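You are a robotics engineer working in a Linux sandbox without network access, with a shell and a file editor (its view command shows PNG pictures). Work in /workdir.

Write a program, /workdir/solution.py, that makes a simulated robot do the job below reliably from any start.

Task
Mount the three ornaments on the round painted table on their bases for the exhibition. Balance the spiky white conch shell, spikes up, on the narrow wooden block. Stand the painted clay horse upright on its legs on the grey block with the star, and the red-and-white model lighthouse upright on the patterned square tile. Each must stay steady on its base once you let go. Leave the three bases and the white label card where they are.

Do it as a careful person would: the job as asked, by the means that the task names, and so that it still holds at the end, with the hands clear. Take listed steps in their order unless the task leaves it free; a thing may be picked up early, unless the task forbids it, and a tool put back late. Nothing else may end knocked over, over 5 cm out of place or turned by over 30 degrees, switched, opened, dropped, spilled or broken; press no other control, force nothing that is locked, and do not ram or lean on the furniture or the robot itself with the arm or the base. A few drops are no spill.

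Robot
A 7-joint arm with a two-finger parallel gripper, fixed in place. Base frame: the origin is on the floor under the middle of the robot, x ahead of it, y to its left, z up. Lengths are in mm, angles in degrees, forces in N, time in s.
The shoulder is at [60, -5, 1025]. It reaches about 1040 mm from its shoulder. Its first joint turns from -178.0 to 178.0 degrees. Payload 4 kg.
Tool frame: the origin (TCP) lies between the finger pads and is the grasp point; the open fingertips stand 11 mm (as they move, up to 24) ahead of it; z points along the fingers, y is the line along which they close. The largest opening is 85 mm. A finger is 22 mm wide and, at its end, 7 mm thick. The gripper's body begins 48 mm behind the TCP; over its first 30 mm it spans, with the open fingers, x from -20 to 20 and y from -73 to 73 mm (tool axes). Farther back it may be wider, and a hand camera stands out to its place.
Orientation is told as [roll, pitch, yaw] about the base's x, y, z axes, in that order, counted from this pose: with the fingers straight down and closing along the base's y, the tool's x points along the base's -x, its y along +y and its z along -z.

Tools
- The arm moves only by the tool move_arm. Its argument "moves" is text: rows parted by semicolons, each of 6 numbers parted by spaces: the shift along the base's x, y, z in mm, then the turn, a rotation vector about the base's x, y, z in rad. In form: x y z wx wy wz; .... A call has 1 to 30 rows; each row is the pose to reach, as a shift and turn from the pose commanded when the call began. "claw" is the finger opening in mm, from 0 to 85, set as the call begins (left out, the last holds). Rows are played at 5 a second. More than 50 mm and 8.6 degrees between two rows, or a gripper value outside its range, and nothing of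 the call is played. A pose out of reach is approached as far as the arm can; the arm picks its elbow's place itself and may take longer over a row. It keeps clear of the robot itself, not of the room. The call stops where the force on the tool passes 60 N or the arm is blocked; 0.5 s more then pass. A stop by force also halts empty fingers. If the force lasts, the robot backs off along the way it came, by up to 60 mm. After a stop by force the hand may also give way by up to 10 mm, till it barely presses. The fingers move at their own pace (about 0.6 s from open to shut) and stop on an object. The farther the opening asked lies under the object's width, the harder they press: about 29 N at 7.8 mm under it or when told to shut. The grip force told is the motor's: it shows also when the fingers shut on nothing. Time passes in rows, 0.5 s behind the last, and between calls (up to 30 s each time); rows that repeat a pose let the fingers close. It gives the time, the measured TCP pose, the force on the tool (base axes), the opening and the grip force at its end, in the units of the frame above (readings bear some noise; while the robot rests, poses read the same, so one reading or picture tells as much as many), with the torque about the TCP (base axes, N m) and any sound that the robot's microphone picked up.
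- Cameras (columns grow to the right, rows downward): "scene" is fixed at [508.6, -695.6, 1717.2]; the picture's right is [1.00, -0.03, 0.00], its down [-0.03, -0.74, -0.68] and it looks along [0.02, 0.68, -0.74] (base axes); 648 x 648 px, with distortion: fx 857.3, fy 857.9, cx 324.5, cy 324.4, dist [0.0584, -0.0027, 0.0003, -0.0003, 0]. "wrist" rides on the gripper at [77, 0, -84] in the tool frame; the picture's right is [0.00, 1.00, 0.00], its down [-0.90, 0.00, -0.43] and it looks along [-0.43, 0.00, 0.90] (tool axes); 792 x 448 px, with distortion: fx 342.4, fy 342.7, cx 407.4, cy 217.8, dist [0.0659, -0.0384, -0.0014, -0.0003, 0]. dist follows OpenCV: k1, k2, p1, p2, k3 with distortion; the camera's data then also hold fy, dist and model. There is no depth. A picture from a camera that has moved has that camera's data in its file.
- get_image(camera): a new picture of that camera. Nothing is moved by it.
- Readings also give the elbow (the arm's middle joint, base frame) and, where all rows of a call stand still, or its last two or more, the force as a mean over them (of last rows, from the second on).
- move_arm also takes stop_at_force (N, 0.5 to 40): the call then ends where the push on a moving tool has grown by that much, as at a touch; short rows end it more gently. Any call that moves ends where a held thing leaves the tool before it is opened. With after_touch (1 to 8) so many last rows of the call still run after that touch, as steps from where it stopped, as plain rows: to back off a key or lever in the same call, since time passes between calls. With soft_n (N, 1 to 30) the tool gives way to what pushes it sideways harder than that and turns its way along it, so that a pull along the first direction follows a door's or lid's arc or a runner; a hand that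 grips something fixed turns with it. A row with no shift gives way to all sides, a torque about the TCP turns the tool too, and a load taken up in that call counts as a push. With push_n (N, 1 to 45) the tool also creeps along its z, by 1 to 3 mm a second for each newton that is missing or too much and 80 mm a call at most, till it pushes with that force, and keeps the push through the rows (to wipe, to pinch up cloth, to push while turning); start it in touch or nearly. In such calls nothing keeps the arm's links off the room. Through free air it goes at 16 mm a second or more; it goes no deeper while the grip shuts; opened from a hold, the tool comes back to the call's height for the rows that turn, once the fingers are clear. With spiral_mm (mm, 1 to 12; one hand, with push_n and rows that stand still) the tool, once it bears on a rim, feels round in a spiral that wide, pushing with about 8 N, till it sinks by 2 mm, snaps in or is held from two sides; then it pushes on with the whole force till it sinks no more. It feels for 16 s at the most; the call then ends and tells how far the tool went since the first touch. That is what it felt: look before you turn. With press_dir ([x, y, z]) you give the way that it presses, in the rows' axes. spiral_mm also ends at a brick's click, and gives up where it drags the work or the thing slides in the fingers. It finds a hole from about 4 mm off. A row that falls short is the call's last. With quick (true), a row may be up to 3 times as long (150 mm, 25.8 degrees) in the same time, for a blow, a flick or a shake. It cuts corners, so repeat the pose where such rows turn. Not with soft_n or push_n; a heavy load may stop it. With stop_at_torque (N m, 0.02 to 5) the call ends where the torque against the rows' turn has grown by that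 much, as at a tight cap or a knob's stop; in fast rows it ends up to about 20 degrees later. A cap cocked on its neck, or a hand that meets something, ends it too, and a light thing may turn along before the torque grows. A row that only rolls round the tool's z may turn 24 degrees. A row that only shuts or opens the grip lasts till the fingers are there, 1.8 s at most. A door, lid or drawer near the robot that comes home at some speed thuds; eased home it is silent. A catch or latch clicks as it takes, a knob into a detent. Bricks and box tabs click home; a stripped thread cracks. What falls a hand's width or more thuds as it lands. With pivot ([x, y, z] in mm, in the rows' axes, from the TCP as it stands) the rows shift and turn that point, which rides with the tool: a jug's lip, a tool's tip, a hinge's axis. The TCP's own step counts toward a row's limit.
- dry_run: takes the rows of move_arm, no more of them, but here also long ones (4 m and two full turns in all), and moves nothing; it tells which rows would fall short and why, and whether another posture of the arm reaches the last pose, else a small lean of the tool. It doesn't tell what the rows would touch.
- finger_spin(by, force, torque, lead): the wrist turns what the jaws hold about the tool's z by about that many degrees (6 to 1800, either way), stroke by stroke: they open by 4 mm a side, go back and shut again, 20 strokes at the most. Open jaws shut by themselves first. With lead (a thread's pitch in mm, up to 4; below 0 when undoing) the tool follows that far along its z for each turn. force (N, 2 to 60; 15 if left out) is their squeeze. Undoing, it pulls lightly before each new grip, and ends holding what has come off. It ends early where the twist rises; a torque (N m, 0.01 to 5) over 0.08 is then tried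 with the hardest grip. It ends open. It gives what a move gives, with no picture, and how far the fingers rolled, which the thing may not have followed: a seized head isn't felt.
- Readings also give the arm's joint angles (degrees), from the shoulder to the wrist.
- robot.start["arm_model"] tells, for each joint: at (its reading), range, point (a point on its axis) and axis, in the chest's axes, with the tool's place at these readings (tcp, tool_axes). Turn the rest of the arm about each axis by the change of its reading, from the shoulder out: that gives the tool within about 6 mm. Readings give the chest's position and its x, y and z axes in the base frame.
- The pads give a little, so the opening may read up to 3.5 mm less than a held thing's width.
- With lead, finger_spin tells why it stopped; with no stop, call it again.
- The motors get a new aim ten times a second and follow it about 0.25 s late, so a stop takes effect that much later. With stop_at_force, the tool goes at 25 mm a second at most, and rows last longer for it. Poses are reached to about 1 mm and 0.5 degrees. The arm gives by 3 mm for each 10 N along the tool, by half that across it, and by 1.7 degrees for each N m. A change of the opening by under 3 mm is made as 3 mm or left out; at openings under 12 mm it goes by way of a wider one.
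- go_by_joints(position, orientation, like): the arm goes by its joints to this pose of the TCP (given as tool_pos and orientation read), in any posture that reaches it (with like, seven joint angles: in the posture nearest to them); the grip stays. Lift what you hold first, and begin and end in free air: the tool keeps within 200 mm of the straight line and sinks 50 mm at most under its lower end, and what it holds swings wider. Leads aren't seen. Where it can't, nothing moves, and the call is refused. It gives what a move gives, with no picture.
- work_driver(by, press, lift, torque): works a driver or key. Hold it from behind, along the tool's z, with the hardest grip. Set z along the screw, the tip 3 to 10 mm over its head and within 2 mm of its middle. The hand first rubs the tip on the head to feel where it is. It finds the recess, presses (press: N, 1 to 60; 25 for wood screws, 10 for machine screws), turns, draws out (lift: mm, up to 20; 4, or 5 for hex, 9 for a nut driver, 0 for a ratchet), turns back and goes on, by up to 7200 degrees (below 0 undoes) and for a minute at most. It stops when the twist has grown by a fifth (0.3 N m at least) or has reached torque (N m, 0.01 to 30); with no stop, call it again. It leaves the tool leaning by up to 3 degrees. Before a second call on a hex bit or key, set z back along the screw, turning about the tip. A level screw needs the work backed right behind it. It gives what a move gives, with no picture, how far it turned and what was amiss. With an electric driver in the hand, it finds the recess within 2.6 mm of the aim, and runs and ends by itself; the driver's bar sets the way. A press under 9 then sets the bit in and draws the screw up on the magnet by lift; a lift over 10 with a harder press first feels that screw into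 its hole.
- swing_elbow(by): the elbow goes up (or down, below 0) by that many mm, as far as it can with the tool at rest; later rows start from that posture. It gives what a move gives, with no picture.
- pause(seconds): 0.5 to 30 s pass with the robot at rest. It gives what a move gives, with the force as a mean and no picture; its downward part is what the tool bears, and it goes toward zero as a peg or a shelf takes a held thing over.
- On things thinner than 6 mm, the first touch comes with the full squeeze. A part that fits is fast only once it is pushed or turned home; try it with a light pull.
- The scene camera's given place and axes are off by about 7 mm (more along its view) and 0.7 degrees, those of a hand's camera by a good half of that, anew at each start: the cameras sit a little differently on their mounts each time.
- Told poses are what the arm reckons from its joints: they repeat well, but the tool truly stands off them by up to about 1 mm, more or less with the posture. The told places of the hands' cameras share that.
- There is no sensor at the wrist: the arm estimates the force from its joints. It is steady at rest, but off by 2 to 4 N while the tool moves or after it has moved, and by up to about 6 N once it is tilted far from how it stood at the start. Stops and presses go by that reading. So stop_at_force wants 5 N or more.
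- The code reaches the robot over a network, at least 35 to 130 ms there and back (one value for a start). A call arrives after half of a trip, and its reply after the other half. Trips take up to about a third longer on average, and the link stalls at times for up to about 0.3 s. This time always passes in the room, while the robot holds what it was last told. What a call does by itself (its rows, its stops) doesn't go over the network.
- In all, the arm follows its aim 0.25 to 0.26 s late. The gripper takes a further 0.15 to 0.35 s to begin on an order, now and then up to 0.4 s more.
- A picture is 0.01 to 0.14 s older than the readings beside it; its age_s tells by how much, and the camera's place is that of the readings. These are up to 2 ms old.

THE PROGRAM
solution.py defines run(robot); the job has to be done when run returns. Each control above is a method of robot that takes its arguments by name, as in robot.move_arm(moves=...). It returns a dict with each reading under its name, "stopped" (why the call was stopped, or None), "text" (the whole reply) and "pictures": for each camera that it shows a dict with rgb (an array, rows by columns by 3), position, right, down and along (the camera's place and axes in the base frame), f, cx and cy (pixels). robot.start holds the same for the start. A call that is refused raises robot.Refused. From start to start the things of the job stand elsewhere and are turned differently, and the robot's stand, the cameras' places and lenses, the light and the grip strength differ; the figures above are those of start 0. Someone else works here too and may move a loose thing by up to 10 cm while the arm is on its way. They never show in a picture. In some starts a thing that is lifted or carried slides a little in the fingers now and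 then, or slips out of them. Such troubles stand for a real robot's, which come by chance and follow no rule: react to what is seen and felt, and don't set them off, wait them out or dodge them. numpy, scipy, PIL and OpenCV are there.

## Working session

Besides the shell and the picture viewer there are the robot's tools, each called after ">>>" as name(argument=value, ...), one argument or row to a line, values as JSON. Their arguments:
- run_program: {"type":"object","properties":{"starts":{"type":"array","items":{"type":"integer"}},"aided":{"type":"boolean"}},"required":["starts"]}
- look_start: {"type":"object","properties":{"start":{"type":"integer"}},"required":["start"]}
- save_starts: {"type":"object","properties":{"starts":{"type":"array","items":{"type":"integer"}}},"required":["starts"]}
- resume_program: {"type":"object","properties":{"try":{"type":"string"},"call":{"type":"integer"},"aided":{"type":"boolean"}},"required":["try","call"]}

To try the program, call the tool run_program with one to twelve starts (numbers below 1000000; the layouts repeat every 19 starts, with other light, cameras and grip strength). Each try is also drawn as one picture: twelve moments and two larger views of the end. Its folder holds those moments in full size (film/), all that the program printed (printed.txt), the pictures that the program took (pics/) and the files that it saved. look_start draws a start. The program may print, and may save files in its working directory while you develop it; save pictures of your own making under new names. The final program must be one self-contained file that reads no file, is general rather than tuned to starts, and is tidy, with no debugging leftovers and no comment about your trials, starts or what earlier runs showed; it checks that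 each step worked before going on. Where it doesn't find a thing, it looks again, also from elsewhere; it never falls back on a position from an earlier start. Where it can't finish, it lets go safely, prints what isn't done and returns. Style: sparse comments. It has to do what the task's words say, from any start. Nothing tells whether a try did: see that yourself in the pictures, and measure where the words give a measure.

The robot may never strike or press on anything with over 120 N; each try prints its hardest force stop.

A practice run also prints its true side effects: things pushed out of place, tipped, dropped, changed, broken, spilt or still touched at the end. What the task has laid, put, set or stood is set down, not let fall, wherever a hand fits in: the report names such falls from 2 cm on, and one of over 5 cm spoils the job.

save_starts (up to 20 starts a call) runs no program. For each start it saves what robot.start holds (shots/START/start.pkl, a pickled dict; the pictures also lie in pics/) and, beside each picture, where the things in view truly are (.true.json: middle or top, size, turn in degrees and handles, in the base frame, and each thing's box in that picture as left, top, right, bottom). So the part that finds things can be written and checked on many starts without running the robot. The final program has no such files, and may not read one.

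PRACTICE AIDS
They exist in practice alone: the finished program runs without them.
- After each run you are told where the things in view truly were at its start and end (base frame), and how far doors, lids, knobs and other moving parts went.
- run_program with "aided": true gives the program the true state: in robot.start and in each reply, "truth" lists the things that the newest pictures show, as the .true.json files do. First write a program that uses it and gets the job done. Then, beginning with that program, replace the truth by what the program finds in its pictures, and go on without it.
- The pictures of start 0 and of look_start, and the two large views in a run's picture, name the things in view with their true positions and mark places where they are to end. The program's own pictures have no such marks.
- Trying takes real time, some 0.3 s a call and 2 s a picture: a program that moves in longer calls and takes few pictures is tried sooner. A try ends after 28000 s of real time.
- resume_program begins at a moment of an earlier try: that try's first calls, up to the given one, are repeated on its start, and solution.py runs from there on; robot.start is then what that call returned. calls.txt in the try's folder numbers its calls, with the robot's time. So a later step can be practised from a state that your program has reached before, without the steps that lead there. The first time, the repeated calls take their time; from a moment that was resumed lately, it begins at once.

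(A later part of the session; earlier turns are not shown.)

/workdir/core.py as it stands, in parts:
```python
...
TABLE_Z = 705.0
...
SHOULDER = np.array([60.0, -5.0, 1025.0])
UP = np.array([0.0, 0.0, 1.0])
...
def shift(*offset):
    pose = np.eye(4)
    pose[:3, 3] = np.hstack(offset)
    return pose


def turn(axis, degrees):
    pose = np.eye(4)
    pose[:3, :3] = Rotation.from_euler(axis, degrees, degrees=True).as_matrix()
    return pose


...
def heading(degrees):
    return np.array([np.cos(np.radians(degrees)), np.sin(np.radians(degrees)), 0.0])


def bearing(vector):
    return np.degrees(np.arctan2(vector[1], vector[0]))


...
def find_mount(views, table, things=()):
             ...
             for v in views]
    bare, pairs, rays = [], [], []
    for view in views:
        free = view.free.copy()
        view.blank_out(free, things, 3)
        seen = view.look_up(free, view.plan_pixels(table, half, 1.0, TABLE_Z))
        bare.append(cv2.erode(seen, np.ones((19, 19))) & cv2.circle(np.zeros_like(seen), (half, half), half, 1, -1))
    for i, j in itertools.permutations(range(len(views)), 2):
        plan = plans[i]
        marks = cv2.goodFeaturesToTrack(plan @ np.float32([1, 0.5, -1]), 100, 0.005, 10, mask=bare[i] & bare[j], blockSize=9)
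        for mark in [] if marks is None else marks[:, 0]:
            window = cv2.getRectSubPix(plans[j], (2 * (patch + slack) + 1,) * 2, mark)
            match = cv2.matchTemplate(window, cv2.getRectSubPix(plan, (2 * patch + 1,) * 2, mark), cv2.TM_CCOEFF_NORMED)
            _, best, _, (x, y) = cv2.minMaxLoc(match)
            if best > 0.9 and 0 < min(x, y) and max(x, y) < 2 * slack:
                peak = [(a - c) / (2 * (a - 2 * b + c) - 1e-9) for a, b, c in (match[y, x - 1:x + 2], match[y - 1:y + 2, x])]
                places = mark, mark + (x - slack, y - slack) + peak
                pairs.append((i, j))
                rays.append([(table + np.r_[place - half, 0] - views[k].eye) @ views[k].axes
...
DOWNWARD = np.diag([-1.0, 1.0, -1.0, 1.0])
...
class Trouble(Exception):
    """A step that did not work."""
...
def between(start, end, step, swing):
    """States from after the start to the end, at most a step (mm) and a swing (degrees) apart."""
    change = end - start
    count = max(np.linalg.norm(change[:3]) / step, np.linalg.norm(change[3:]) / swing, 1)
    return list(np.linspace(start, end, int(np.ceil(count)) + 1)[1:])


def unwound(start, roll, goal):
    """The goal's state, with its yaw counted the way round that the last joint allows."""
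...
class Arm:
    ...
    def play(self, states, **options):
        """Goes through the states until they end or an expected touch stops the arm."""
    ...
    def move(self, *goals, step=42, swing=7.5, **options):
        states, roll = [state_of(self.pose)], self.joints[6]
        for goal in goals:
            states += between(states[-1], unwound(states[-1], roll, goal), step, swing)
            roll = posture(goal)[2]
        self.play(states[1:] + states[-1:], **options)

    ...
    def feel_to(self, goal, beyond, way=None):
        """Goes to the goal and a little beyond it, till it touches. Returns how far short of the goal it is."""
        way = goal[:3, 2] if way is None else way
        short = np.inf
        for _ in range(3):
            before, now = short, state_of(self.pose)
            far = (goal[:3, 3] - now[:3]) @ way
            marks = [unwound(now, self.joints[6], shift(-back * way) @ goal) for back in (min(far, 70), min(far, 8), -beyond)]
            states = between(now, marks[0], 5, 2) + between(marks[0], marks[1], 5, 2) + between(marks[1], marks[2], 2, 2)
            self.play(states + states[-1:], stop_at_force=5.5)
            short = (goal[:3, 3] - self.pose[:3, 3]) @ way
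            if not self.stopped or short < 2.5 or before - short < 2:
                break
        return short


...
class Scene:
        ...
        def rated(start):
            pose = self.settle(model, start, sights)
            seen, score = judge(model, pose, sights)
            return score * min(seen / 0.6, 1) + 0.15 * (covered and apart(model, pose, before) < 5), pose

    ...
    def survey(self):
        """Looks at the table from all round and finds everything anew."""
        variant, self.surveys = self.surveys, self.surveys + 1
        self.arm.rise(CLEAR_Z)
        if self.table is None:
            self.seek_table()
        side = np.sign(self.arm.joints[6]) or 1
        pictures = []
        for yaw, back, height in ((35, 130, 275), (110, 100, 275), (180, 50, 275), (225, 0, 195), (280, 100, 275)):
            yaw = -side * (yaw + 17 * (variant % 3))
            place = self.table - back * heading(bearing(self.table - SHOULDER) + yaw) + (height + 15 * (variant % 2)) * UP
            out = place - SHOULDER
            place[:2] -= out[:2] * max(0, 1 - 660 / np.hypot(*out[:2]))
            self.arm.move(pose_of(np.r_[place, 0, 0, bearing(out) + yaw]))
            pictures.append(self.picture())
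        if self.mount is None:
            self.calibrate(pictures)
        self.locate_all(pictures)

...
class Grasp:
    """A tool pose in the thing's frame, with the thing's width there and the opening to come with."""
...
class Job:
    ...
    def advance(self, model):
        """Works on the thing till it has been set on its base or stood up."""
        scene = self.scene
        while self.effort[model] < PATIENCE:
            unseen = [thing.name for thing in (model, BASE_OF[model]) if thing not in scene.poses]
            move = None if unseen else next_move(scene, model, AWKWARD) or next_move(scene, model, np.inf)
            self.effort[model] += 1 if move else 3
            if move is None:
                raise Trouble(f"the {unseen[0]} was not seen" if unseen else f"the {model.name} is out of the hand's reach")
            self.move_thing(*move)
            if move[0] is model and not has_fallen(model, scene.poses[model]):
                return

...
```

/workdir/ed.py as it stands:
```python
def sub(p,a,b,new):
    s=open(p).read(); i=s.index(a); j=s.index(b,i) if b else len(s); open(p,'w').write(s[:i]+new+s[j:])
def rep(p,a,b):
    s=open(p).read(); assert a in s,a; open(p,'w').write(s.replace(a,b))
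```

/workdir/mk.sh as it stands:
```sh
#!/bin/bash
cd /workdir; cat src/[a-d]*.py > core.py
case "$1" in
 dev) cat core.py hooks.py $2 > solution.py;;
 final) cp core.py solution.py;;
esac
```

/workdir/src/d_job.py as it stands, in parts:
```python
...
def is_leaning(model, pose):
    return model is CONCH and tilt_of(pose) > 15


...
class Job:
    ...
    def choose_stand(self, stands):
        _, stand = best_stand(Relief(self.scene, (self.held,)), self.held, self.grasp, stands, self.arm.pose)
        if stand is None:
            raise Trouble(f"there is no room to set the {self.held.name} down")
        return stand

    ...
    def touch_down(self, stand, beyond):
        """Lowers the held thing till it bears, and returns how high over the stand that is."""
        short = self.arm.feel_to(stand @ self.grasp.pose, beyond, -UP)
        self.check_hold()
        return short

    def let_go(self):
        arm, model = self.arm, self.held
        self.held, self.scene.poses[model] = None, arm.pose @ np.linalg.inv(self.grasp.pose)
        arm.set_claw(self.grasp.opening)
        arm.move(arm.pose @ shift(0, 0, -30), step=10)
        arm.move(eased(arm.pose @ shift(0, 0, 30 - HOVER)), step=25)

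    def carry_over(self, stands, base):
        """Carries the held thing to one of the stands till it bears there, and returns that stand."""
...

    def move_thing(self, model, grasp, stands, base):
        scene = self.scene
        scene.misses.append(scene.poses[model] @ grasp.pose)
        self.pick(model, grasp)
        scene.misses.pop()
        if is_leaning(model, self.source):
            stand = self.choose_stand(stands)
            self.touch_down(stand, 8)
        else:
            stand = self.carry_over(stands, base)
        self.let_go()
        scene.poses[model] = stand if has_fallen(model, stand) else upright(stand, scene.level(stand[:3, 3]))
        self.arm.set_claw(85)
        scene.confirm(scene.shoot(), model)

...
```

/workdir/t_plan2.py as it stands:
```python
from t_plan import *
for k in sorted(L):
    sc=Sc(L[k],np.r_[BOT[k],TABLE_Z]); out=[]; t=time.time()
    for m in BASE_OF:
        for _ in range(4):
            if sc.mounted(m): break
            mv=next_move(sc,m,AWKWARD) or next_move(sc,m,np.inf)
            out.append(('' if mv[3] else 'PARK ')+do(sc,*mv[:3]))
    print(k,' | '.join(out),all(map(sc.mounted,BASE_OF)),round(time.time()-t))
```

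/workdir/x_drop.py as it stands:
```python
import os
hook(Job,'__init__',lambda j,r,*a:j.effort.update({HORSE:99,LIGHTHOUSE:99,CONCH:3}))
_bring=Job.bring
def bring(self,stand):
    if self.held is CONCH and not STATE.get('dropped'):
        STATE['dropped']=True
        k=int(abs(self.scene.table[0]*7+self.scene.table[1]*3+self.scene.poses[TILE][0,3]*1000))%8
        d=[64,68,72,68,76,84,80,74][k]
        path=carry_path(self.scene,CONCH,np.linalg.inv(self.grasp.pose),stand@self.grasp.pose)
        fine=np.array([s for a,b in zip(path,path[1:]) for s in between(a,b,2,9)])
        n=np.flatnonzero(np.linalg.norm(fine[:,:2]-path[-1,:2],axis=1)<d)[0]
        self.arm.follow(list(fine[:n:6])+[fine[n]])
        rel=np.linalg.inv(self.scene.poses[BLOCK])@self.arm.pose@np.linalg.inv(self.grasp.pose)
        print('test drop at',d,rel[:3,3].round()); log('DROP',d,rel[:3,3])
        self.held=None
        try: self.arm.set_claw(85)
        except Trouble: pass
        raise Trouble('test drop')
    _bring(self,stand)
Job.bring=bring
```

>>> run_program(
  starts=[1,14,8,11,7,3,9,17],
  aided=true,
)

```text
start 1: the program ran to its end; ended at 163 s after 74 calls; force stops 0; side effects: none; picture: runs/027_start1/film.png
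truly, at the start (base frame, mm): clay horse middle [422.0, 239.0, 760.0], turned 119.0 degrees; lino block middle [577.0, 156.0, 713.0], turned -153.0 degrees; small model lighthouse middle [454.0, 131.0, 772.0], turned -150.0 degrees; painted tile middle [606.0, 316.0, 709.0], turned -110.0 degrees; conch shell middle [485.0, 40.0, 757.0], turned 180.0 degrees; wooden plaque middle [670.0, 40.0, 717.0], turned -90.0 degrees
truly, at the end (base frame, mm): clay horse middle [422.0, 239.0, 760.0], turned 119.0 degrees; lino block middle [577.0, 156.0, 713.0], turned -153.0 degrees; small model lighthouse middle [454.0, 131.0, 772.0], turned -150.0 degrees; painted tile middle [606.0, 316.0, 709.0], turned -110.0 degrees; conch shell middle [670.0, 38.0, 781.0], turned 180.0 degrees; wooden plaque middle [671.0, 39.0, 717.0], turned -90.0 degrees; exhibit label middle [740.0, 220.0, 724.0], turned -110.0 degrees
test drop at 74 [-72.  -1.  41.]
Looking again: test drop.
Not mounted: clay horse, lighthouse.

start 14: the program ran to its end; ended at 204 s after 91 calls; force stops 0; side effects: none; picture: runs/027_start14/film.png
truly, at the start (base frame, mm): clay horse middle [503.0, 181.0, 760.0], turned 145.0 degrees; lino block middle [640.0, 90.0, 713.0], turned -32.0 degrees; small model lighthouse middle [485.0, 88.0, 772.0], turned 80.0 degrees; painted tile middle [640.0, 220.0, 709.0], turned 180.0 degrees; conch shell middle [488.0, -23.0, 757.0], turned 166.0 degrees; wooden plaque middle [751.0, -22.0, 717.0], turned -95.0 degrees; exhibit label middle [740.0, 120.0, 724.0], turned -110.0 degrees
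truly, at the end (base frame, mm): clay horse middle [503.0, 181.0, 760.0], turned 145.0 degrees; lino block middle [640.0, 90.0, 713.0], turned -32.0 degrees; small model lighthouse middle [485.0, 88.0, 772.0], turned 80.0 degrees; painted tile middle [640.0, 220.0, 709.0], turned 180.0 degrees; conch shell middle [753.0, -24.0, 781.0], turned 174.0 degrees; wooden plaque middle [753.0, -23.0, 717.0], turned -96.0 degrees; exhibit label middle [740.0, 120.0, 724.0], turned -110.0 degrees; decorated bottle middle [430.0, 570.0, 1087.0], turned -140.0 degrees
test drop at 72 [71.  7. 42.]
Looking again: test drop.
Looking again: the conch shell is not where it was.
Not mounted: clay horse, lighthouse.

start 8: the program ran to its end; ended at 326 s after 152 calls; force stops 0; side effects: none; picture: runs/027_start8/film.png
truly, at the start (base frame, mm): clay horse middle [504.0, 156.0, 760.0], turned 150.0 degrees; lino block middle [509.0, 7.0, 713.0], turned 165.0 degrees; small model lighthouse middle [410.0, -13.0, 772.0], turned -92.0 degrees; painted tile middle [632.0, 182.0, 709.0], turned -156.0 degrees; conch shell middle [485.0, -110.0, 757.0], turned 180.0 degrees; wooden plaque middle [725.0, -75.0, 717.0], turned 106.0 degrees; patchwork cushion middle [428.0, -437.0, 541.0]
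truly, at the end (base frame, mm): clay horse middle [504.0, 156.0, 760.0], turned 150.0 degrees; lino block middle [509.0, 7.0, 713.0], turned 165.0 degrees; small model lighthouse middle [410.0, -13.0, 772.0], turned -92.0 degrees; painted tile middle [632.0, 182.0, 709.0], turned -156.0 degrees; conch shell middle [739.0, -75.0, 781.0], turned -166.0 degrees; wooden plaque middle [740.0, -75.0, 717.0], turned 103.0 degrees; exhibit label middle [740.0, 70.0, 724.0], turned -110.0 degrees
test drop at 72 [-70.  14.  41.]
Looking again: test drop.
Looking again: the conch shell is not where it was.
Looking again: the fingers did not close on the conch shell as they should.
Looking again: the conch shell is not where it was.
Not mounted: clay horse, lighthouse.

start 11: the program ran to its end; ended at 164 s after 74 calls; force stops 0; side effects: none; picture: runs/027_start11/film.png
truly, at the start (base frame, mm): clay horse middle [733.0, 339.0, 760.0], turned 98.0 degrees; lino block middle [582.0, 210.0, 713.0], turned 113.0 degrees; small model lighthouse middle [524.0, 312.0, 772.0], turned 12.0 degrees; painted tile middle [650.0, 337.0, 709.0], turned -179.0 degrees; conch shell middle [595.0, 61.0, 757.0], turned -2.0 degrees; wooden plaque middle [786.0, 96.0, 717.0], turned -83.0 degrees; patchwork cushion middle [478.0, -287.0, 541.0]
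truly, at the end (base frame, mm): clay horse middle [733.0, 339.0, 760.0], turned 98.0 degrees; lino block middle [582.0, 210.0, 713.0], turned 113.0 degrees; small model lighthouse middle [524.0, 312.0, 772.0], turned 12.0 degrees; painted tile middle [650.0, 337.0, 709.0], turned -179.0 degrees; conch shell middle [782.0, 93.0, 781.0], turned 5.0 degrees; wooden plaque middle [788.0, 95.0, 717.0], turned -83.0 degrees; exhibit label middle [790.0, 220.0, 724.0], turned -110.0 degrees
test drop at 76 [-76.  -7.  41.]
Looking again: test drop.
Not mounted: clay horse, lighthouse.

start 7: the program ran to its end; ended at 191 s after 87 calls; force stops 0; side effects: none; picture: runs/027_start7/film.png
truly, at the start (base frame, mm): clay horse middle [605.0, 278.0, 760.0], turned 174.0 degrees; lino block middle [754.0, 150.0, 713.0], turned -167.0 degrees; small model lighthouse middle [559.0, 187.0, 772.0], turned 178.0 degrees; painted tile middle [726.0, 319.0, 709.0], turned 120.0 degrees; conch shell middle [527.0, 88.0, 757.0], turned 174.0 degrees; wooden plaque middle [770.0, 40.0, 717.0], turned -90.0 degrees; decorated bottle middle [530.0, 670.0, 1087.0], turned -140.0 degrees
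truly, at the end (base frame, mm): clay horse middle [605.0, 278.0, 760.0], turned 174.0 degrees; lino block middle [754.0, 150.0, 713.0], turned -167.0 degrees; small model lighthouse middle [559.0, 187.0, 772.0], turned 178.0 degrees; painted tile middle [726.0, 319.0, 709.0], turned 120.0 degrees; conch shell middle [770.0, 39.0, 781.0], turned -179.0 degrees; wooden plaque middle [772.0, 39.0, 717.0], turned -90.0 degrees; exhibit label middle [840.0, 220.0, 724.0], turned -110.0 degrees; near radiator valve middle [975.0, 364.0, 1036.0], turned to 0.0 degrees (shut 0.0, open 180.0)
truly, parts that move: near radiator valve turns from 0 (shut) to 180 (open) degrees: 0 at the start, 0 to 0 on the way, 0 at the end
test drop at 80 [-80.  -1.  41.]
Looking again: test drop.
Looking again: the conch shell is not where it was.
Not mounted: clay horse, lighthouse.

start 3: the program ran to its end; ended at 144 s after 63 calls; force stops 0; side effects: conch tipped; picture: runs/027_start3/film.png
truly, at the start (base frame, mm): clay horse middle [487.0, 283.0, 760.0], turned 64.0 degrees; lino block middle [627.0, 143.0, 713.0], turned -82.0 degrees; small model lighthouse middle [500.0, 145.0, 772.0], turned 131.0 degrees; painted tile middle [611.0, 255.0, 709.0], turned 41.0 degrees; conch shell middle [485.0, -10.0, 757.0], turned 180.0 degrees; wooden plaque middle [670.0, -10.0, 717.0], turned -90.0 degrees; decorated bottle middle [430.0, 620.0, 1087.0], turned -140.0 degrees; near radiator valve middle [875.0, 314.0, 1036.0], turned to 0.0 degrees (shut 0.0, open 180.0); exhibit label middle [740.0, 170.0, 724.0], turned -110.0 degrees
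truly, at the end (base frame, mm): clay horse middle [487.0, 283.0, 760.0], turned 64.0 degrees; lino block middle [627.0, 143.0, 713.0], turned -82.0 degrees; small model lighthouse middle [497.0, 155.0, 772.0], turned 131.0 degrees; painted tile middle [611.0, 255.0, 709.0], turned 41.0 degrees; conch shell middle [516.0, 76.0, 732.0], turned -119.0 degrees; wooden plaque middle [670.0, -10.0, 717.0], turned -90.0 degrees; exhibit label middle [740.0, 170.0, 724.0], turned -110.0 degrees; near radiator valve middle [875.0, 314.0, 1036.0], turned to 0.0 degrees (shut 0.0, open 180.0)
truly, parts that move: near radiator valve turns from 0 (shut) to 180 (open) degrees: 0 at the start, 0 to 0 on the way, 0 at the end
test drop at 80 [-80.   1.  40.]
Looking again: test drop.
Looking again: the conch shell is out of the hand's reach.
Looking again: the conch shell is out of the hand's reach.
Looking again: the conch shell is out of the hand's reach.
Not mounted: conch shell, clay horse, lighthouse.

start 9: the program ran to its end; ended at 133 s after 59 calls; force stops 0; side effects: none; picture: runs/027_start9/film.png
truly, at the start (base frame, mm): clay horse middle [577.0, 250.0, 760.0], turned 180.0 degrees; lino block middle [624.0, 149.0, 713.0], turned -154.0 degrees; small model lighthouse middle [520.0, 130.0, 772.0], turned 180.0 degrees; painted tile middle [776.0, 289.0, 709.0], turned 115.0 degrees; conch shell middle [597.0, 23.0, 757.0], turned -179.0 degrees; wooden plaque middle [770.0, -10.0, 717.0], turned -90.0 degrees
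truly, at the end (base frame, mm): clay horse middle [577.0, 250.0, 760.0], turned 180.0 degrees; lino block middle [624.0, 149.0, 713.0], turned -154.0 degrees; small model lighthouse middle [520.0, 130.0, 772.0], turned 180.0 degrees; painted tile middle [776.0, 289.0, 709.0], turned 115.0 degrees; conch shell middle [769.0, -11.0, 781.0], turned 180.0 degrees; wooden plaque middle [770.0, -10.0, 717.0], turned -90.0 degrees; exhibit label middle [840.0, 170.0, 724.0], turned -110.0 degrees
test drop at 64 [-63.   8.  40.]
Looking again: test drop.
Not mounted: clay horse, lighthouse.

start 17: the program ran to its end; ended at 136 s after 60 calls; force stops 0; side effects: none; picture: runs/027_start17/film.png
truly, at the start (base frame, mm): clay horse middle [474.0, 124.0, 760.0], turned -13.0 degrees; lino block middle [678.0, 57.0, 713.0], turned 27.0 degrees; small model lighthouse middle [580.0, 48.0, 772.0], turned -86.0 degrees; painted tile middle [708.0, 184.0, 709.0], turned -109.0 degrees; conch shell middle [535.0, -110.0, 757.0], turned 180.0 degrees; wooden plaque middle [715.0, -81.0, 717.0], turned 75.0 degrees; decorated bottle middle [480.0, 520.0, 1087.0], turned -140.0 degrees; exhibit label middle [790.0, 70.0, 724.0], turned -110.0 degrees
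truly, at the end (base frame, mm): clay horse middle [474.0, 124.0, 760.0], turned -13.0 degrees; lino block middle [678.0, 57.0, 713.0], turned 27.0 degrees; small model lighthouse middle [580.0, 48.0, 772.0], turned -86.0 degrees; painted tile middle [708.0, 184.0, 709.0], turned -109.0 degrees; conch shell middle [715.0, -81.0, 781.0], turned 165.0 degrees; wooden plaque middle [715.0, -81.0, 717.0], turned 75.0 degrees; exhibit label middle [790.0, 70.0, 724.0], turned -110.0 degrees
test drop at 68 [67. -0. 41.]
Looking again: test drop.
Not mounted: clay horse, lighthouse.
```

```bash
cd /workdir && for s in 8 3; do echo == $s; sed -n '/DROP/,$p' runs/027_start$s/log.txt | grep -E "DROP|TROUBLE|'claw': 0|stop_at| H conch| S conch| S wood|short" | cut -c1-200; done
```

```text
== 8
63 DROP 72 [-69.7  13.9  41.3]
65 TROUBLE test drop
82 S conch shell [ 616.9  -73.3   -1.5 -170.4   38.3] [4.69, 0.67] true [613.0, -76.0] -28.0 -170.0 39
82 S wooden block [725.1 -74.5  -0.   15.5   0. ] [2.63, 0.92] true [726.0, -75.0] 0.0 106.0 0
107  .38 {'stop_at_force': 5.5} [615.5, -75.6, 772.4] [-1.2, 14.3, -169.4] F [0.0, 0.0, 1.1] w 84.7 0.0 J [-29  49 -28  96  32  28  -5] stopped in row 20: the force on the tool changed by as much as w
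107 short 1.0
109  .39 {'claw': 0} [615.3, -75.4, 774.7] [-1.7, 14.2, -169.4] F [-1.7, 0.0, 4.9] w 74.0 36.8 J [-30  50 -29  96  32  29  -4] 
110  .40 {'stop_at_force': 5.5} [615.0, -74.7, 778.0] [-1.9, 10.6, -169.2] F [-2.7, -2.3, 1.8] w 72.2 29.9 J [-29  50 -30  92  30  36  -2] stopped in row 4: the force on the tool changed by as much as
112  .41 {'stop_at_force': 5.5} [612.1, -74.7, 780.6] [-2.1, 5.9, -169.1] F [-0.4, -3.1, 1.8] w 70.3 32.0 J [-27  52 -30  87  29  44  -1] stopped in row 4: the force on the tool changed by as much as 
112 short 19.0
118 TROUBLE the conch shell is not where it was
134 S conch shell [ 616.5  -74.9   -1.5 -171.4   37.2] [4.68, 0.68] true [613.0, -78.0] -27.0 -171.0 38
134 S wooden block [726.5 -74.4  -0.   15.3   0. ] [2.56, 0.93] true [727.0, -75.0] 0.0 105.0 0
154  .62 {'stop_at_force': 5.5} [616.4, -77.4, 772.4] [-0.7, 13.3, -170.9] F [0.2, -0.8, 1.8] w 85.1 0.0 J [-28  50 -28  95  33  30  -7] stopped in row 20: the force on the tool changed by as much as 
154 short 1.1
156  .63 {'claw': 0} [615.7, -77.2, 774.1] [-0.7, 13.0, -170.9] F [-0.8, -1.3, 3.5] w 74.4 35.0 J [-28  49 -28  95  33  31  -7] 
157  .64 {'stop_at_force': 5.5} [613.4, -77.5, 775.8] [-1.2, 10.3, -171.0] F [-1.0, -2.2, 1.9] w 73.6 31.1 J [-28  50 -29  92  32  36  -6] stopped in row 3: the force on the tool changed by as much as
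158  .65 {'stop_at_force': 5.5} [612.0, -77.3, 778.2] [-1.4, 7.7, -171.1] F [-1.9, 0.6, 3.5] w 72.2 36.3 J [-28  51 -30  90  30  40  -5] stopped in row 4: the force on the tool changed by as much as w
158 short 16.5
175  .75 {'stop_at_force': 5.5} [584.4, -82.8, 764.0] [-0.2, 0.4, -171.8] F [0.2, -2.8, 1.5] w 85.1 0.0 J [-25  52 -28  88  30  47  -6] stopped in row 20: the force on the tool changed by as much as w
175 short 2.0
178  .76 {'claw': 0} [584.4, -83.1, 767.3] [-0.1, 0.4, -171.6] F [-2.5, -0.8, 5.0] w 50.0 36.1 J [-25  52 -28  88  30  47  -6] 
182 TROUBLE the fingers did not close on the conch shell as they should
199 S conch shell [ 627.1  -74.7   -1.7 -173.7   37.3] [5.0, 0.68] true [624.0, -77.0] -27.0 -174.0 38
199 S wooden block [736. -75.  -0.  14.   0.] [3.34, 0.93] true [737.0, -75.0] 0.0 104.0 0
222  .94 {'stop_at_force': 5.5} [626.7, -76.5, 771.9] [-0.5, 14.2, -173.2] F [-1.3, -1.2, 0.2] w 85.1 0.1 J [-24  49 -23  94  27  28  -6] stopped in row 20: the force on the tool changed by as much as
222 short 1.0
224  .95 {'claw': 0} [627.4, -75.5, 776.1] [-0.9, 14.2, -173.4] F [-2.4, 0.0, 7.0] w 73.3 37.6 J [-25  49 -24  94  27  29  -5] 
225  .96 {'stop_at_force': 5.5} [623.7, -74.4, 778.3] [-0.9, 6.0, -172.9] F [-0.9, -0.6, -0.4] w 72.9 35.9 J [-23  51 -24  85  25  43  -3] stopped in row 6: the force on the tool changed by as much as
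228  .97 {'stop_at_force': 5.5} [615.2, -77.1, 778.8] [-0.9, -4.8, -173.2] F [-0.9, -0.8, -1.1] w 72.5 35.4 J [-20  56 -24  73  22  60  -1] stopped in row 8: the force on the tool changed by as much a
228 short 17.2
234 TROUBLE the conch shell is not where it was
250 S conch shell [ 622.6  -78.2    2.2 -176.    24. ] [4.56, 0.67] true [618.0, -79.0] -18.0 -176.0 24
250 S wooden block [739.3 -74.7  -0.   13.5   0. ] [2.57, 0.92] true [740.0, -75.0] 0.0 104.0 0
268  .117 {'stop_at_force': 5.5} [619.0, -79.4, 768.3] [-0.8, 15.8, -175.9] F [-1.9, -0.1, 0.4] w 85.1 0.1 J [-23  48 -20  98  25  23  -6] 
269  .118 {'stop_at_force': 5.5} [619.0, -79.9, 768.4] [-0.3, 16.0, -175.8] F [-1.8, -1.5, 1.9] w 85.1 0.0 J [-23  47 -19  99  25  22  -7] stopped in row 1: the force on the tool changed by as much as
269 short -1.5
271  .119 {'claw': 0} [619.1, -79.3, 768.6] [-0.6, 16.0, -175.9] F [0.7, -1.0, 0.2] w 75.8 37.6 J [-23  47 -19  98  25  22  -6] 
276  .120 {'stop_at_force': 5.5} [581.0, -83.1, 760.4] [-0.2, -8.1, -176.2] F [-0.7, -2.4, 0.1] w 75.8 37.8 J [-19  55 -20  78  20  58  -2] stopped in row 20: the force on the tool changed by as much 
276 short 0.1
292  .130 {'stop_at_force': 5.5} [578.4, -83.2, 760.7] [0.1, 0.0, -176.2] F [-2.8, -1.0, 3.2] w 84.7 0.1 J [-20  50 -19  89  21  44  -4] 
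293  .131 {'stop_at_force': 5.5} [578.3, -83.2, 760.8] [0.1, 0.0, -176.2] F [-2.0, -2.2, 0.7] w 84.7 0.1 J [-20  50 -19  89  21  44  -4] stopped in row 1: the force on the tool changed by as much as w
293 short -1.2
295  .132 {'claw': 0} [578.5, -83.4, 761.0] [0.1, 0.1, -176.2] F [-1.8, -2.3, 3.5] w 75.8 37.6 J [-20  50 -19  89  21  44  -4] 
296 H conch shell d [ 0.3 -0.3  1.3] [ 1.4 -0.2  0.1] [0.93, 0.55] [ 580.3  -82.    15.1 -176.3    1.3] true [579.0, -83.0] 16.0 -176.0 0
300 H conch shell d [ 0.2 -0.3  2.4] [ 0.9  0.7 -0.1] [0.94, 0.47] [ 741.4  -73.9   38.9 -166.4    1.4] true [740.0, -75.0] 41.0 -166.0 0
304  .137 {'stop_at_force': 5.5} [739.2, -74.8, 785.4] [0.7, -0.7, -166.6] F [-2.6, -1.6, -0.1] w 75.8 37.8 J [-12  68 -20  40  20  74  12] stopped in row 11: the force on the tool changed by as much 
304 short -1.8
326 S conch shell [ 741.   -74.7   24.  -165.5    0. ] [3.09, 0.72] true [739.0, -75.0] 24.0 -166.0 0
326 S wooden block [740.2 -74.2  -0.   13.2   0. ] [1.23, 0.84] true [740.0, -75.0] 0.0 103.0 0
== 3
61 DROP 80 [-79.7   0.8  40.4]
62 TROUBLE test drop
81 S conch shell [ 516.8   76.    -2.2 -118.9  126.9] [4.78, 0.57] true [516.0, 76.0] -40.0 -119.0 127
81 S wooden block [670.  -10.9  -0.   -0.1   0. ] [4.02, 0.94] true [670.0, -10.0] 0.0 -90.0 0
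81 TROUBLE the conch shell is out of the hand's reach
110 S conch shell [ 516.7   76.1   -2.9 -118.9  126.6] [4.85, 0.59] true [516.0, 76.0] -40.0 -119.0 127
110 S wooden block [670.1 -10.7  -0.   -0.2   0. ] [4.84, 0.92] true [670.0, -10.0] 0.0 -90.0 0
110 TROUBLE the conch shell is out of the hand's reach
127 S conch shell [ 516.9   76.    -2.5 -118.8  127.5] [4.86, 0.58] true [516.0, 76.0] -40.0 -119.0 127
127 S wooden block [670.1 -10.8  -0.   -0.1   0. ] [4.25, 0.95] true [670.0, -10.0] 0.0 -90.0 0
127 TROUBLE the conch shell is out of the hand's reach
144 S conch shell [ 516.8   76.2   -2.5 -118.9  127.1] [4.82, 0.59] true [516.0, 76.0] -40.0 -119.0 127
144 S wooden block [670.1 -10.7  -0.   -0.1   0. ] [4.95, 0.93] true [670.0, -10.0] 0.0 -90.0 0
```

View /workdir/runs/027_start3/film.png

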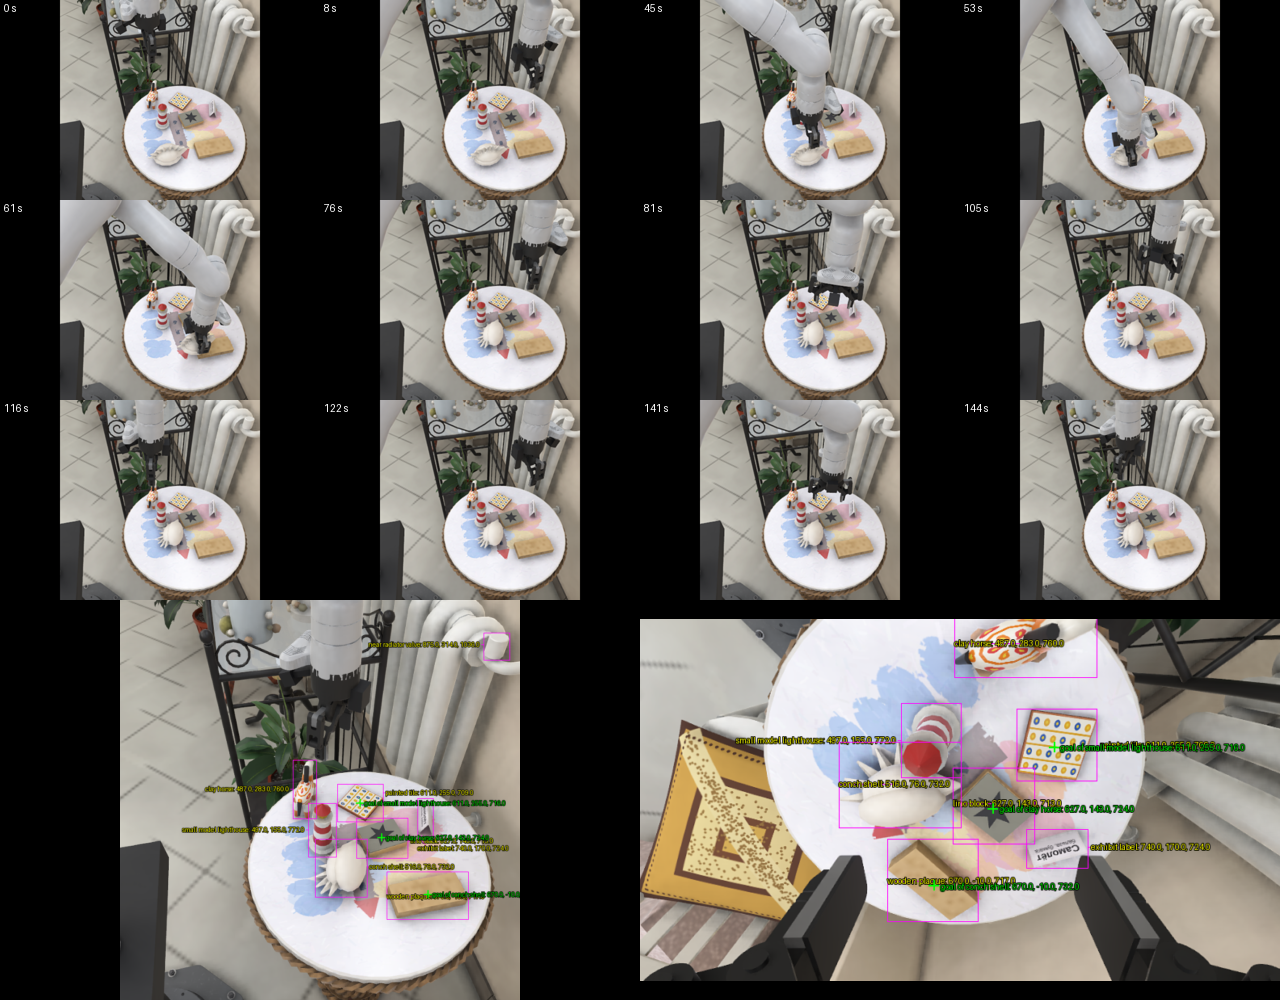

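```bash
cd /workdir && export OMP_NUM_THREADS=1 OPENBLAS_NUM_THREADS=1 && python3 - <<'E'
from ed import *
p='src/d_job.py'
rep(p,'''        if is_leaning(model, self.source):
            stand = self.choose_stand(stands)
            self.touch_down(stand, 8)
        else:
            stand = self.carry_over(stands, base)
''','''        stand = self.draw_off(stands) if is_leaning(model, self.source) else self.carry_over(stands, base)
''')
rep(p,'''    def move_thing(self''','''    def draw_off(self, stands):
        """Draws the held thing off what it leans on and levels it on one of the stands, which is returned."""
        stand = self.choose_stand(stands)
        self.arm.move(shift((stand @ self.grasp.pose - self.arm.pose)[:2, 3], 4) @ self.arm.pose, step=4)
        if abs(self.touch_down(stand, 8)) < 9:
            return stand
        self.let_go()
        raise Trouble("the leaning ornament did not come level")

    def move_thing(self''')
E
./mk.sh dev x_drop.py; awk 'length>120{print FILENAME": "FNR": "length": "$0}' src/*.py
```

```text
src/b0_view.py: 97: 125:         marks = cv2.goodFeaturesToTrack(plan @ np.float32([1, 0.5, -1]), 100, 0.005, 10, mask=bare[i] & bare[j], blockSize=9)
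src/b0_view.py: 103: 125:                 peak = [(a - c) / (2 * (a - 2 * b + c) - 1e-9) for a, b, c in (match[y, x - 1:x + 2], match[y - 1:y + 2, x])]
src/b1_fit.py: 76: 128:         rows.append(np.c_[start[side], end[side], np.full(len(side), part), (np.cumsum(lengths)[side] - marks) / lengths[side]])
src/b1_fit.py: 179: 122:     return [shift(table[:2] - half + cell * np.array([x, y]), TABLE_Z) @ turn("z", yaws[k]) @ stance for k, y, x in peaks]
src/c_arm.py: 128: 126:             marks = [unwound(now, self.joints[6], shift(-back * way) @ goal) for back in (min(far, 70), min(far, 8), -beyond)]
src/c_arm.py: 129: 121:             states = between(now, marks[0], 5, 2) + between(marks[0], marks[1], 5, 2) + between(marks[1], marks[2], 2, 2)
src/c_scene.py: 96: 122:             return fits + [rated(pose @ change) for score, pose in fits[:2] if score > 0.1 for change in model.lookalikes]
src/c_scene.py: 128: 122:             place = self.table - back * heading(bearing(self.table - SHOULDER) + yaw) + (height + 15 * (variant % 2)) * UP
src/d_job.py: 23: 121:         discs = [cv2.getStructuringElement(cv2.MORPH_ELLIPSE, (2 * round(m / self.CELL) + 1,) * 2) for m in self.MARGINS]
src/d_job.py: 27: 125:         cells = np.clip(np.rint(points[..., :2] - self.table[:2] + self.HALF), 0, 2 * self.HALF - 1).astype(int) // self.CELL
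src/d_job.py: 78: 123:     return [Grasp(shift(0, 0, 104) @ turn("z", yaw) @ turn("y", lean) @ shift(0, 0, -6) @ DOWNWARD, 42, 66, abs(lean) / 10)
src/d_job.py: 227: 122:     vias = [(first + last) / 2] + [last + np.r_[back * (goal @ grip)[:2, 0], 0, 0, 0, 0] for back in (-130, -95, 95, 130)]
src/d_job.py: 383: 124:                 raise Trouble(f"the {unseen[0]} was not seen" if unseen else f"the {model.name} is out of the hand's reach")
```

>>> run_program(
  starts=[8,1,14,4],
  aided=true,
)

```text
start 8: the program ran to its end; ended at 166 s after 74 calls; force stops 0; side effects: none; picture: runs/028_start8/film.png
truly, at the start (base frame, mm): clay horse middle [504.0, 156.0, 760.0], turned 150.0 degrees; lino block middle [509.0, 7.0, 713.0], turned 165.0 degrees; small model lighthouse middle [410.0, -13.0, 772.0], turned -92.0 degrees; painted tile middle [632.0, 182.0, 709.0], turned -156.0 degrees; conch shell middle [485.0, -110.0, 757.0], turned 180.0 degrees; wooden plaque middle [725.0, -75.0, 717.0], turned 106.0 degrees; patchwork cushion middle [428.0, -437.0, 541.0]
truly, at the end (base frame, mm): clay horse middle [504.0, 156.0, 760.0], turned 150.0 degrees; lino block middle [509.0, 7.0, 713.0], turned 165.0 degrees; small model lighthouse middle [410.0, -13.0, 772.0], turned -92.0 degrees; painted tile middle [632.0, 182.0, 709.0], turned -156.0 degrees; conch shell middle [725.0, -76.0, 781.0], turned -164.0 degrees; wooden plaque middle [727.0, -75.0, 717.0], turned 105.0 degrees; exhibit label middle [740.0, 70.0, 724.0], turned -110.0 degrees
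test drop at 74 [-74. -10.  40.]
Looking again: test drop.
Not mounted: clay horse, lighthouse.

start 1: the program ran to its end; ended at 230 s after 108 calls; force stops 0; side effects: none; picture: runs/028_start1/film.png
truly, at the start (base frame, mm): clay horse middle [422.0, 239.0, 760.0], turned 119.0 degrees; lino block middle [577.0, 156.0, 713.0], turned -153.0 degrees; small model lighthouse middle [454.0, 131.0, 772.0], turned -150.0 degrees; painted tile middle [606.0, 316.0, 709.0], turned -110.0 degrees; conch shell middle [485.0, 40.0, 757.0], turned 180.0 degrees; wooden plaque middle [670.0, 40.0, 717.0], turned -90.0 degrees
truly, at the end (base frame, mm): clay horse middle [422.0, 239.0, 760.0], turned 119.0 degrees; lino block middle [577.0, 156.0, 713.0], turned -153.0 degrees; small model lighthouse middle [454.0, 131.0, 772.0], turned -150.0 degrees; painted tile middle [606.0, 316.0, 709.0], turned -110.0 degrees; conch shell middle [672.0, 37.0, 781.0], turned 180.0 degrees; wooden plaque middle [673.0, 39.0, 717.0], turned -90.0 degrees; exhibit label middle [740.0, 220.0, 724.0], turned -110.0 degrees
test drop at 68 [-67.  -0.  41.]
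Looking again: test drop.
Looking again: the leaning ornament did not come level.
Looking again: the conch shell is not where it was.
Not mounted: clay horse, lighthouse.

start 14: the program ran to its end; ended at 162 s after 74 calls; force stops 0; side effects: none; picture: runs/028_start14/film.png
truly, at the start (base frame, mm): clay horse middle [503.0, 181.0, 760.0], turned 145.0 degrees; lino block middle [640.0, 90.0, 713.0], turned -32.0 degrees; small model lighthouse middle [485.0, 88.0, 772.0], turned 80.0 degrees; painted tile middle [640.0, 220.0, 709.0], turned 180.0 degrees; conch shell middle [488.0, -23.0, 757.0], turned 166.0 degrees; wooden plaque middle [751.0, -22.0, 717.0], turned -95.0 degrees; exhibit label middle [740.0, 120.0, 724.0], turned -110.0 degrees
truly, at the end (base frame, mm): clay horse middle [503.0, 181.0, 760.0], turned 145.0 degrees; lino block middle [639.0, 97.0, 713.0], turned -32.0 degrees; small model lighthouse middle [485.0, 88.0, 772.0], turned 80.0 degrees; painted tile middle [640.0, 220.0, 709.0], turned 180.0 degrees; conch shell middle [752.0, -23.0, 781.0], turned 176.0 degrees; wooden plaque middle [753.0, -23.0, 717.0], turned -95.0 degrees; exhibit label middle [740.0, 120.0, 724.0], turned -110.0 degrees
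test drop at 74 [ 73. -13.  41.]
Looking again: test drop.
Not mounted: clay horse, lighthouse.

start 4: the program ran to its end; ended at 177 s after 82 calls; force stops 0; side effects: none; picture: runs/028_start4/film.png
truly, at the start (base frame, mm): clay horse middle [544.0, 231.0, 760.0], turned 10.0 degrees; lino block middle [629.0, 93.0, 713.0], turned -62.0 degrees; small model lighthouse middle [484.0, 137.0, 772.0], turned -162.0 degrees; painted tile middle [665.0, 246.0, 709.0], turned 81.0 degrees; conch shell middle [535.0, -10.0, 757.0], turned -180.0 degrees; wooden plaque middle [720.0, -10.0, 717.0], turned -90.0 degrees
truly, at the end (base frame, mm): clay horse middle [544.0, 231.0, 760.0], turned 10.0 degrees; lino block middle [629.0, 93.0, 713.0], turned -62.0 degrees; small model lighthouse middle [484.0, 137.0, 772.0], turned -162.0 degrees; painted tile middle [665.0, 246.0, 709.0], turned 81.0 degrees; conch shell middle [724.0, -11.0, 781.0], turned 180.0 degrees; wooden plaque middle [726.0, -10.0, 717.0], turned -91.0 degrees; exhibit label middle [790.0, 170.0, 724.0], turned -110.0 degrees
test drop at 76 [-75.  -0.  41.]
Looking again: test drop.
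Looking again: the leaning ornament did not come level.
Not mounted: clay horse, lighthouse.
```

```bash
cd /workdir && export OMP_NUM_THREADS=1 OPENBLAS_NUM_THREADS=1 && cp core.py core_v3.py && python3 - <<'E'
from ed import *
p='src/b0_view.py'
rep(p,'''        plan = plans[i]
        marks = cv2.goodFeaturesToTrack(plan @ np.float32([1, 0.5, -1]), 100, 0.005, 10, mask=bare[i] & bare[j], blockSize=9)
''','''        plan, shared = plans[i], bare[i] & bare[j]
        marks = cv2.goodFeaturesToTrack(plan @ np.float32([1, 0.5, -1]), 100, 0.005, 10, mask=shared, blockSize=9)
''')
rep(p,'''                peak = [(a - c) / (2 * (a - 2 * b + c) - 1e-9) for a, b, c in (match[y, x - 1:x + 2], match[y - 1:y + 2, x])]
''','''                cuts = match[y, x - 1:x + 2], match[y - 1:y + 2, x]
                peak = [(a - c) / (2 * (a - 2 * b + c) - 1e-9) for a, b, c in cuts]
''')
p='src/b1_fit.py'
rep(p,'''        rows.append(np.c_[start[side], end[side], np.full(len(side), part), (np.cumsum(lengths)[side] - marks) / lengths[side]])
''','''        left = (np.cumsum(lengths)[side] - marks) / lengths[side]
        rows.append(np.c_[start[side], end[side], np.full(len(side), part), left])
''')
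rep(p,'''    return [shift(table[:2] - half + cell * np.array([x, y]), TABLE_Z) @ turn("z", yaws[k]) @ stance for k, y, x in peaks]
''','''    return [shift(table + (cell * x - half, cell * y - half, 0)) @ turn("z", yaws[k]) @ stance for k, y, x in peaks]
''')
p='src/c_arm.py'
sub(p,'            marks = [unwound(now','            self.play(states + states[-1:], stop_at','''            high, low, end = [unwound(now, self.joints[6], shift(-back * way) @ goal)
                              for back in (min(far, 70), min(far, 8), -beyond)]
            states = between(now, high, 5, 2) + between(high, low, 5, 2) + between(low, end, 2, 2)
''')
p='src/c_scene.py'
rep(p,'''            return fits + [rated(pose @ change) for score, pose in fits[:2] if score > 0.1 for change in model.lookalikes]
''','''            likely = [pose for score, pose in fits[:2] if score > 0.1]
            return fits + [rated(pose @ change) for pose in likely for change in model.lookalikes]
''')
rep(p,'''            yaw = -side * (yaw + 17 * (variant % 3))
            place = self.table - back * heading(bearing(self.table - SHOULDER) + yaw) + (height + 15 * (variant % 2)) * UP
''','''            yaw, height = -side * (yaw + 17 * (variant % 3)), height + 15 * (variant % 2)
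            place = self.table - back * heading(bearing(self.table - SHOULDER) + yaw) + height * UP
''')
p='src/d_job.py'
rep(p,'''        discs = [cv2.getStructuringElement(cv2.MORPH_ELLIPSE, (2 * round(m / self.CELL) + 1,) * 2) for m in self.MARGINS]
        self.heights = [cv2.dilate(heights, disc) for disc in discs]
''','''        sizes = [2 * round(margin / self.CELL) + 1 for margin in self.MARGINS]
        self.heights = [cv2.dilate(heights, cv2.getStructuringElement(cv2.MORPH_ELLIPSE, (n, n))) for n in sizes]
''')
rep(p,'''        cells = np.clip(np.rint(points[..., :2] - self.table[:2] + self.HALF), 0, 2 * self.HALF - 1).astype(int) // self.CELL
''','''        places = np.rint(points[..., :2] - self.table[:2] + self.HALF).astype(int)
        cells = np.clip(places, 0, 2 * self.HALF - 1) // self.CELL
''')
rep(p,'''    return [Grasp(shift(0, 0, 104) @ turn("z", yaw) @ turn("y", lean) @ shift(0, 0, -6) @ DOWNWARD, 42, 66, abs(lean) / 10)
''','''    return [Grasp(shift(0, 0, 104) @ turn("yz", (lean, yaw)) @ shift(0, 0, -6) @ DOWNWARD, 42, 66, abs(lean) / 10)
''')
rep(p,'''    vias = [(first + last) / 2] + [last + np.r_[back * (goal @ grip)[:2, 0], 0, 0, 0, 0] for back in (-130, -95, 95, 130)]
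''','''    lengthwise = np.r_[(goal @ grip)[:2, 0], 0, 0, 0, 0]
    vias = [(first + last) / 2] + [last + back * lengthwise for back in (-130, -95, 95, 130)]
''')
rep(p,'''            if move is None:
                raise Trouble(f"the {unseen[0]} was not seen" if unseen else f"the {model.name} is out of the hand's reach")
''','''            if unseen:
                raise Trouble(f"the {unseen[0]} was not seen")
            if move is None:
                raise Trouble(f"the hand has no way to take the {model.name}")
''')
E
./mk.sh final; awk 'length>120' solution.py | wc -l; python3 -c "
from core import *
print(np.abs(turn('yz',(20,45))-turn('z',45)@turn('y',20)).max())"; python3 t_plan2.py | cut -c1-150 | tail -6; cp core.py core_v4.py
```

```text
0
1.1102230246251565e-16
13 PARK light g0.0 t0 s1.6 r483/492 n8 h17 | conch g0.0 t0 s0.0 r682/684 n15 h41 | clay  g0.5 t0 s0.1 r633/637 n22 h43 | light g0.0 t0 s0.1 r673/678 n
14 conch g0.0 t0 s0.1 r695/697 n21 h41 | clay  g2.0 t1.5 s0.6 r621/624 n18 h43 | light g0.0 t0 s0.0 r629/634 n17 h34 True 1
15 conch g0.0 t0 s0.4 r616/618 n20 h41 | clay  g4.4 t5 s0.1 r554/556 n21 h69 | light g0.0 t0 s0.0 r647/651 n20 h34 True 1
16 conch g1.8 t5 s7.5 r712/713 n24 h47 | clay  g2.0 t0 s0.4 r675/678 n21 h43 | light g1.0 t0 s0.0 r690/694 n14 h34 True 1
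17 conch g0.0 t0 s0.2 r663/665 n16 h41 | clay  g0.5 t0 s0.4 r622/626 n21 h43 | light g0.0 t0 s0.0 r682/686 n18 h34 True 1
18 conch g0.0 t0 s4.7 r704/705 n23 h45 | clay  g0.5 t0 s0.1 r642/645 n17 h43 | light g0.0 t0 s0.1 r698/702 n18 h34 True 1
```

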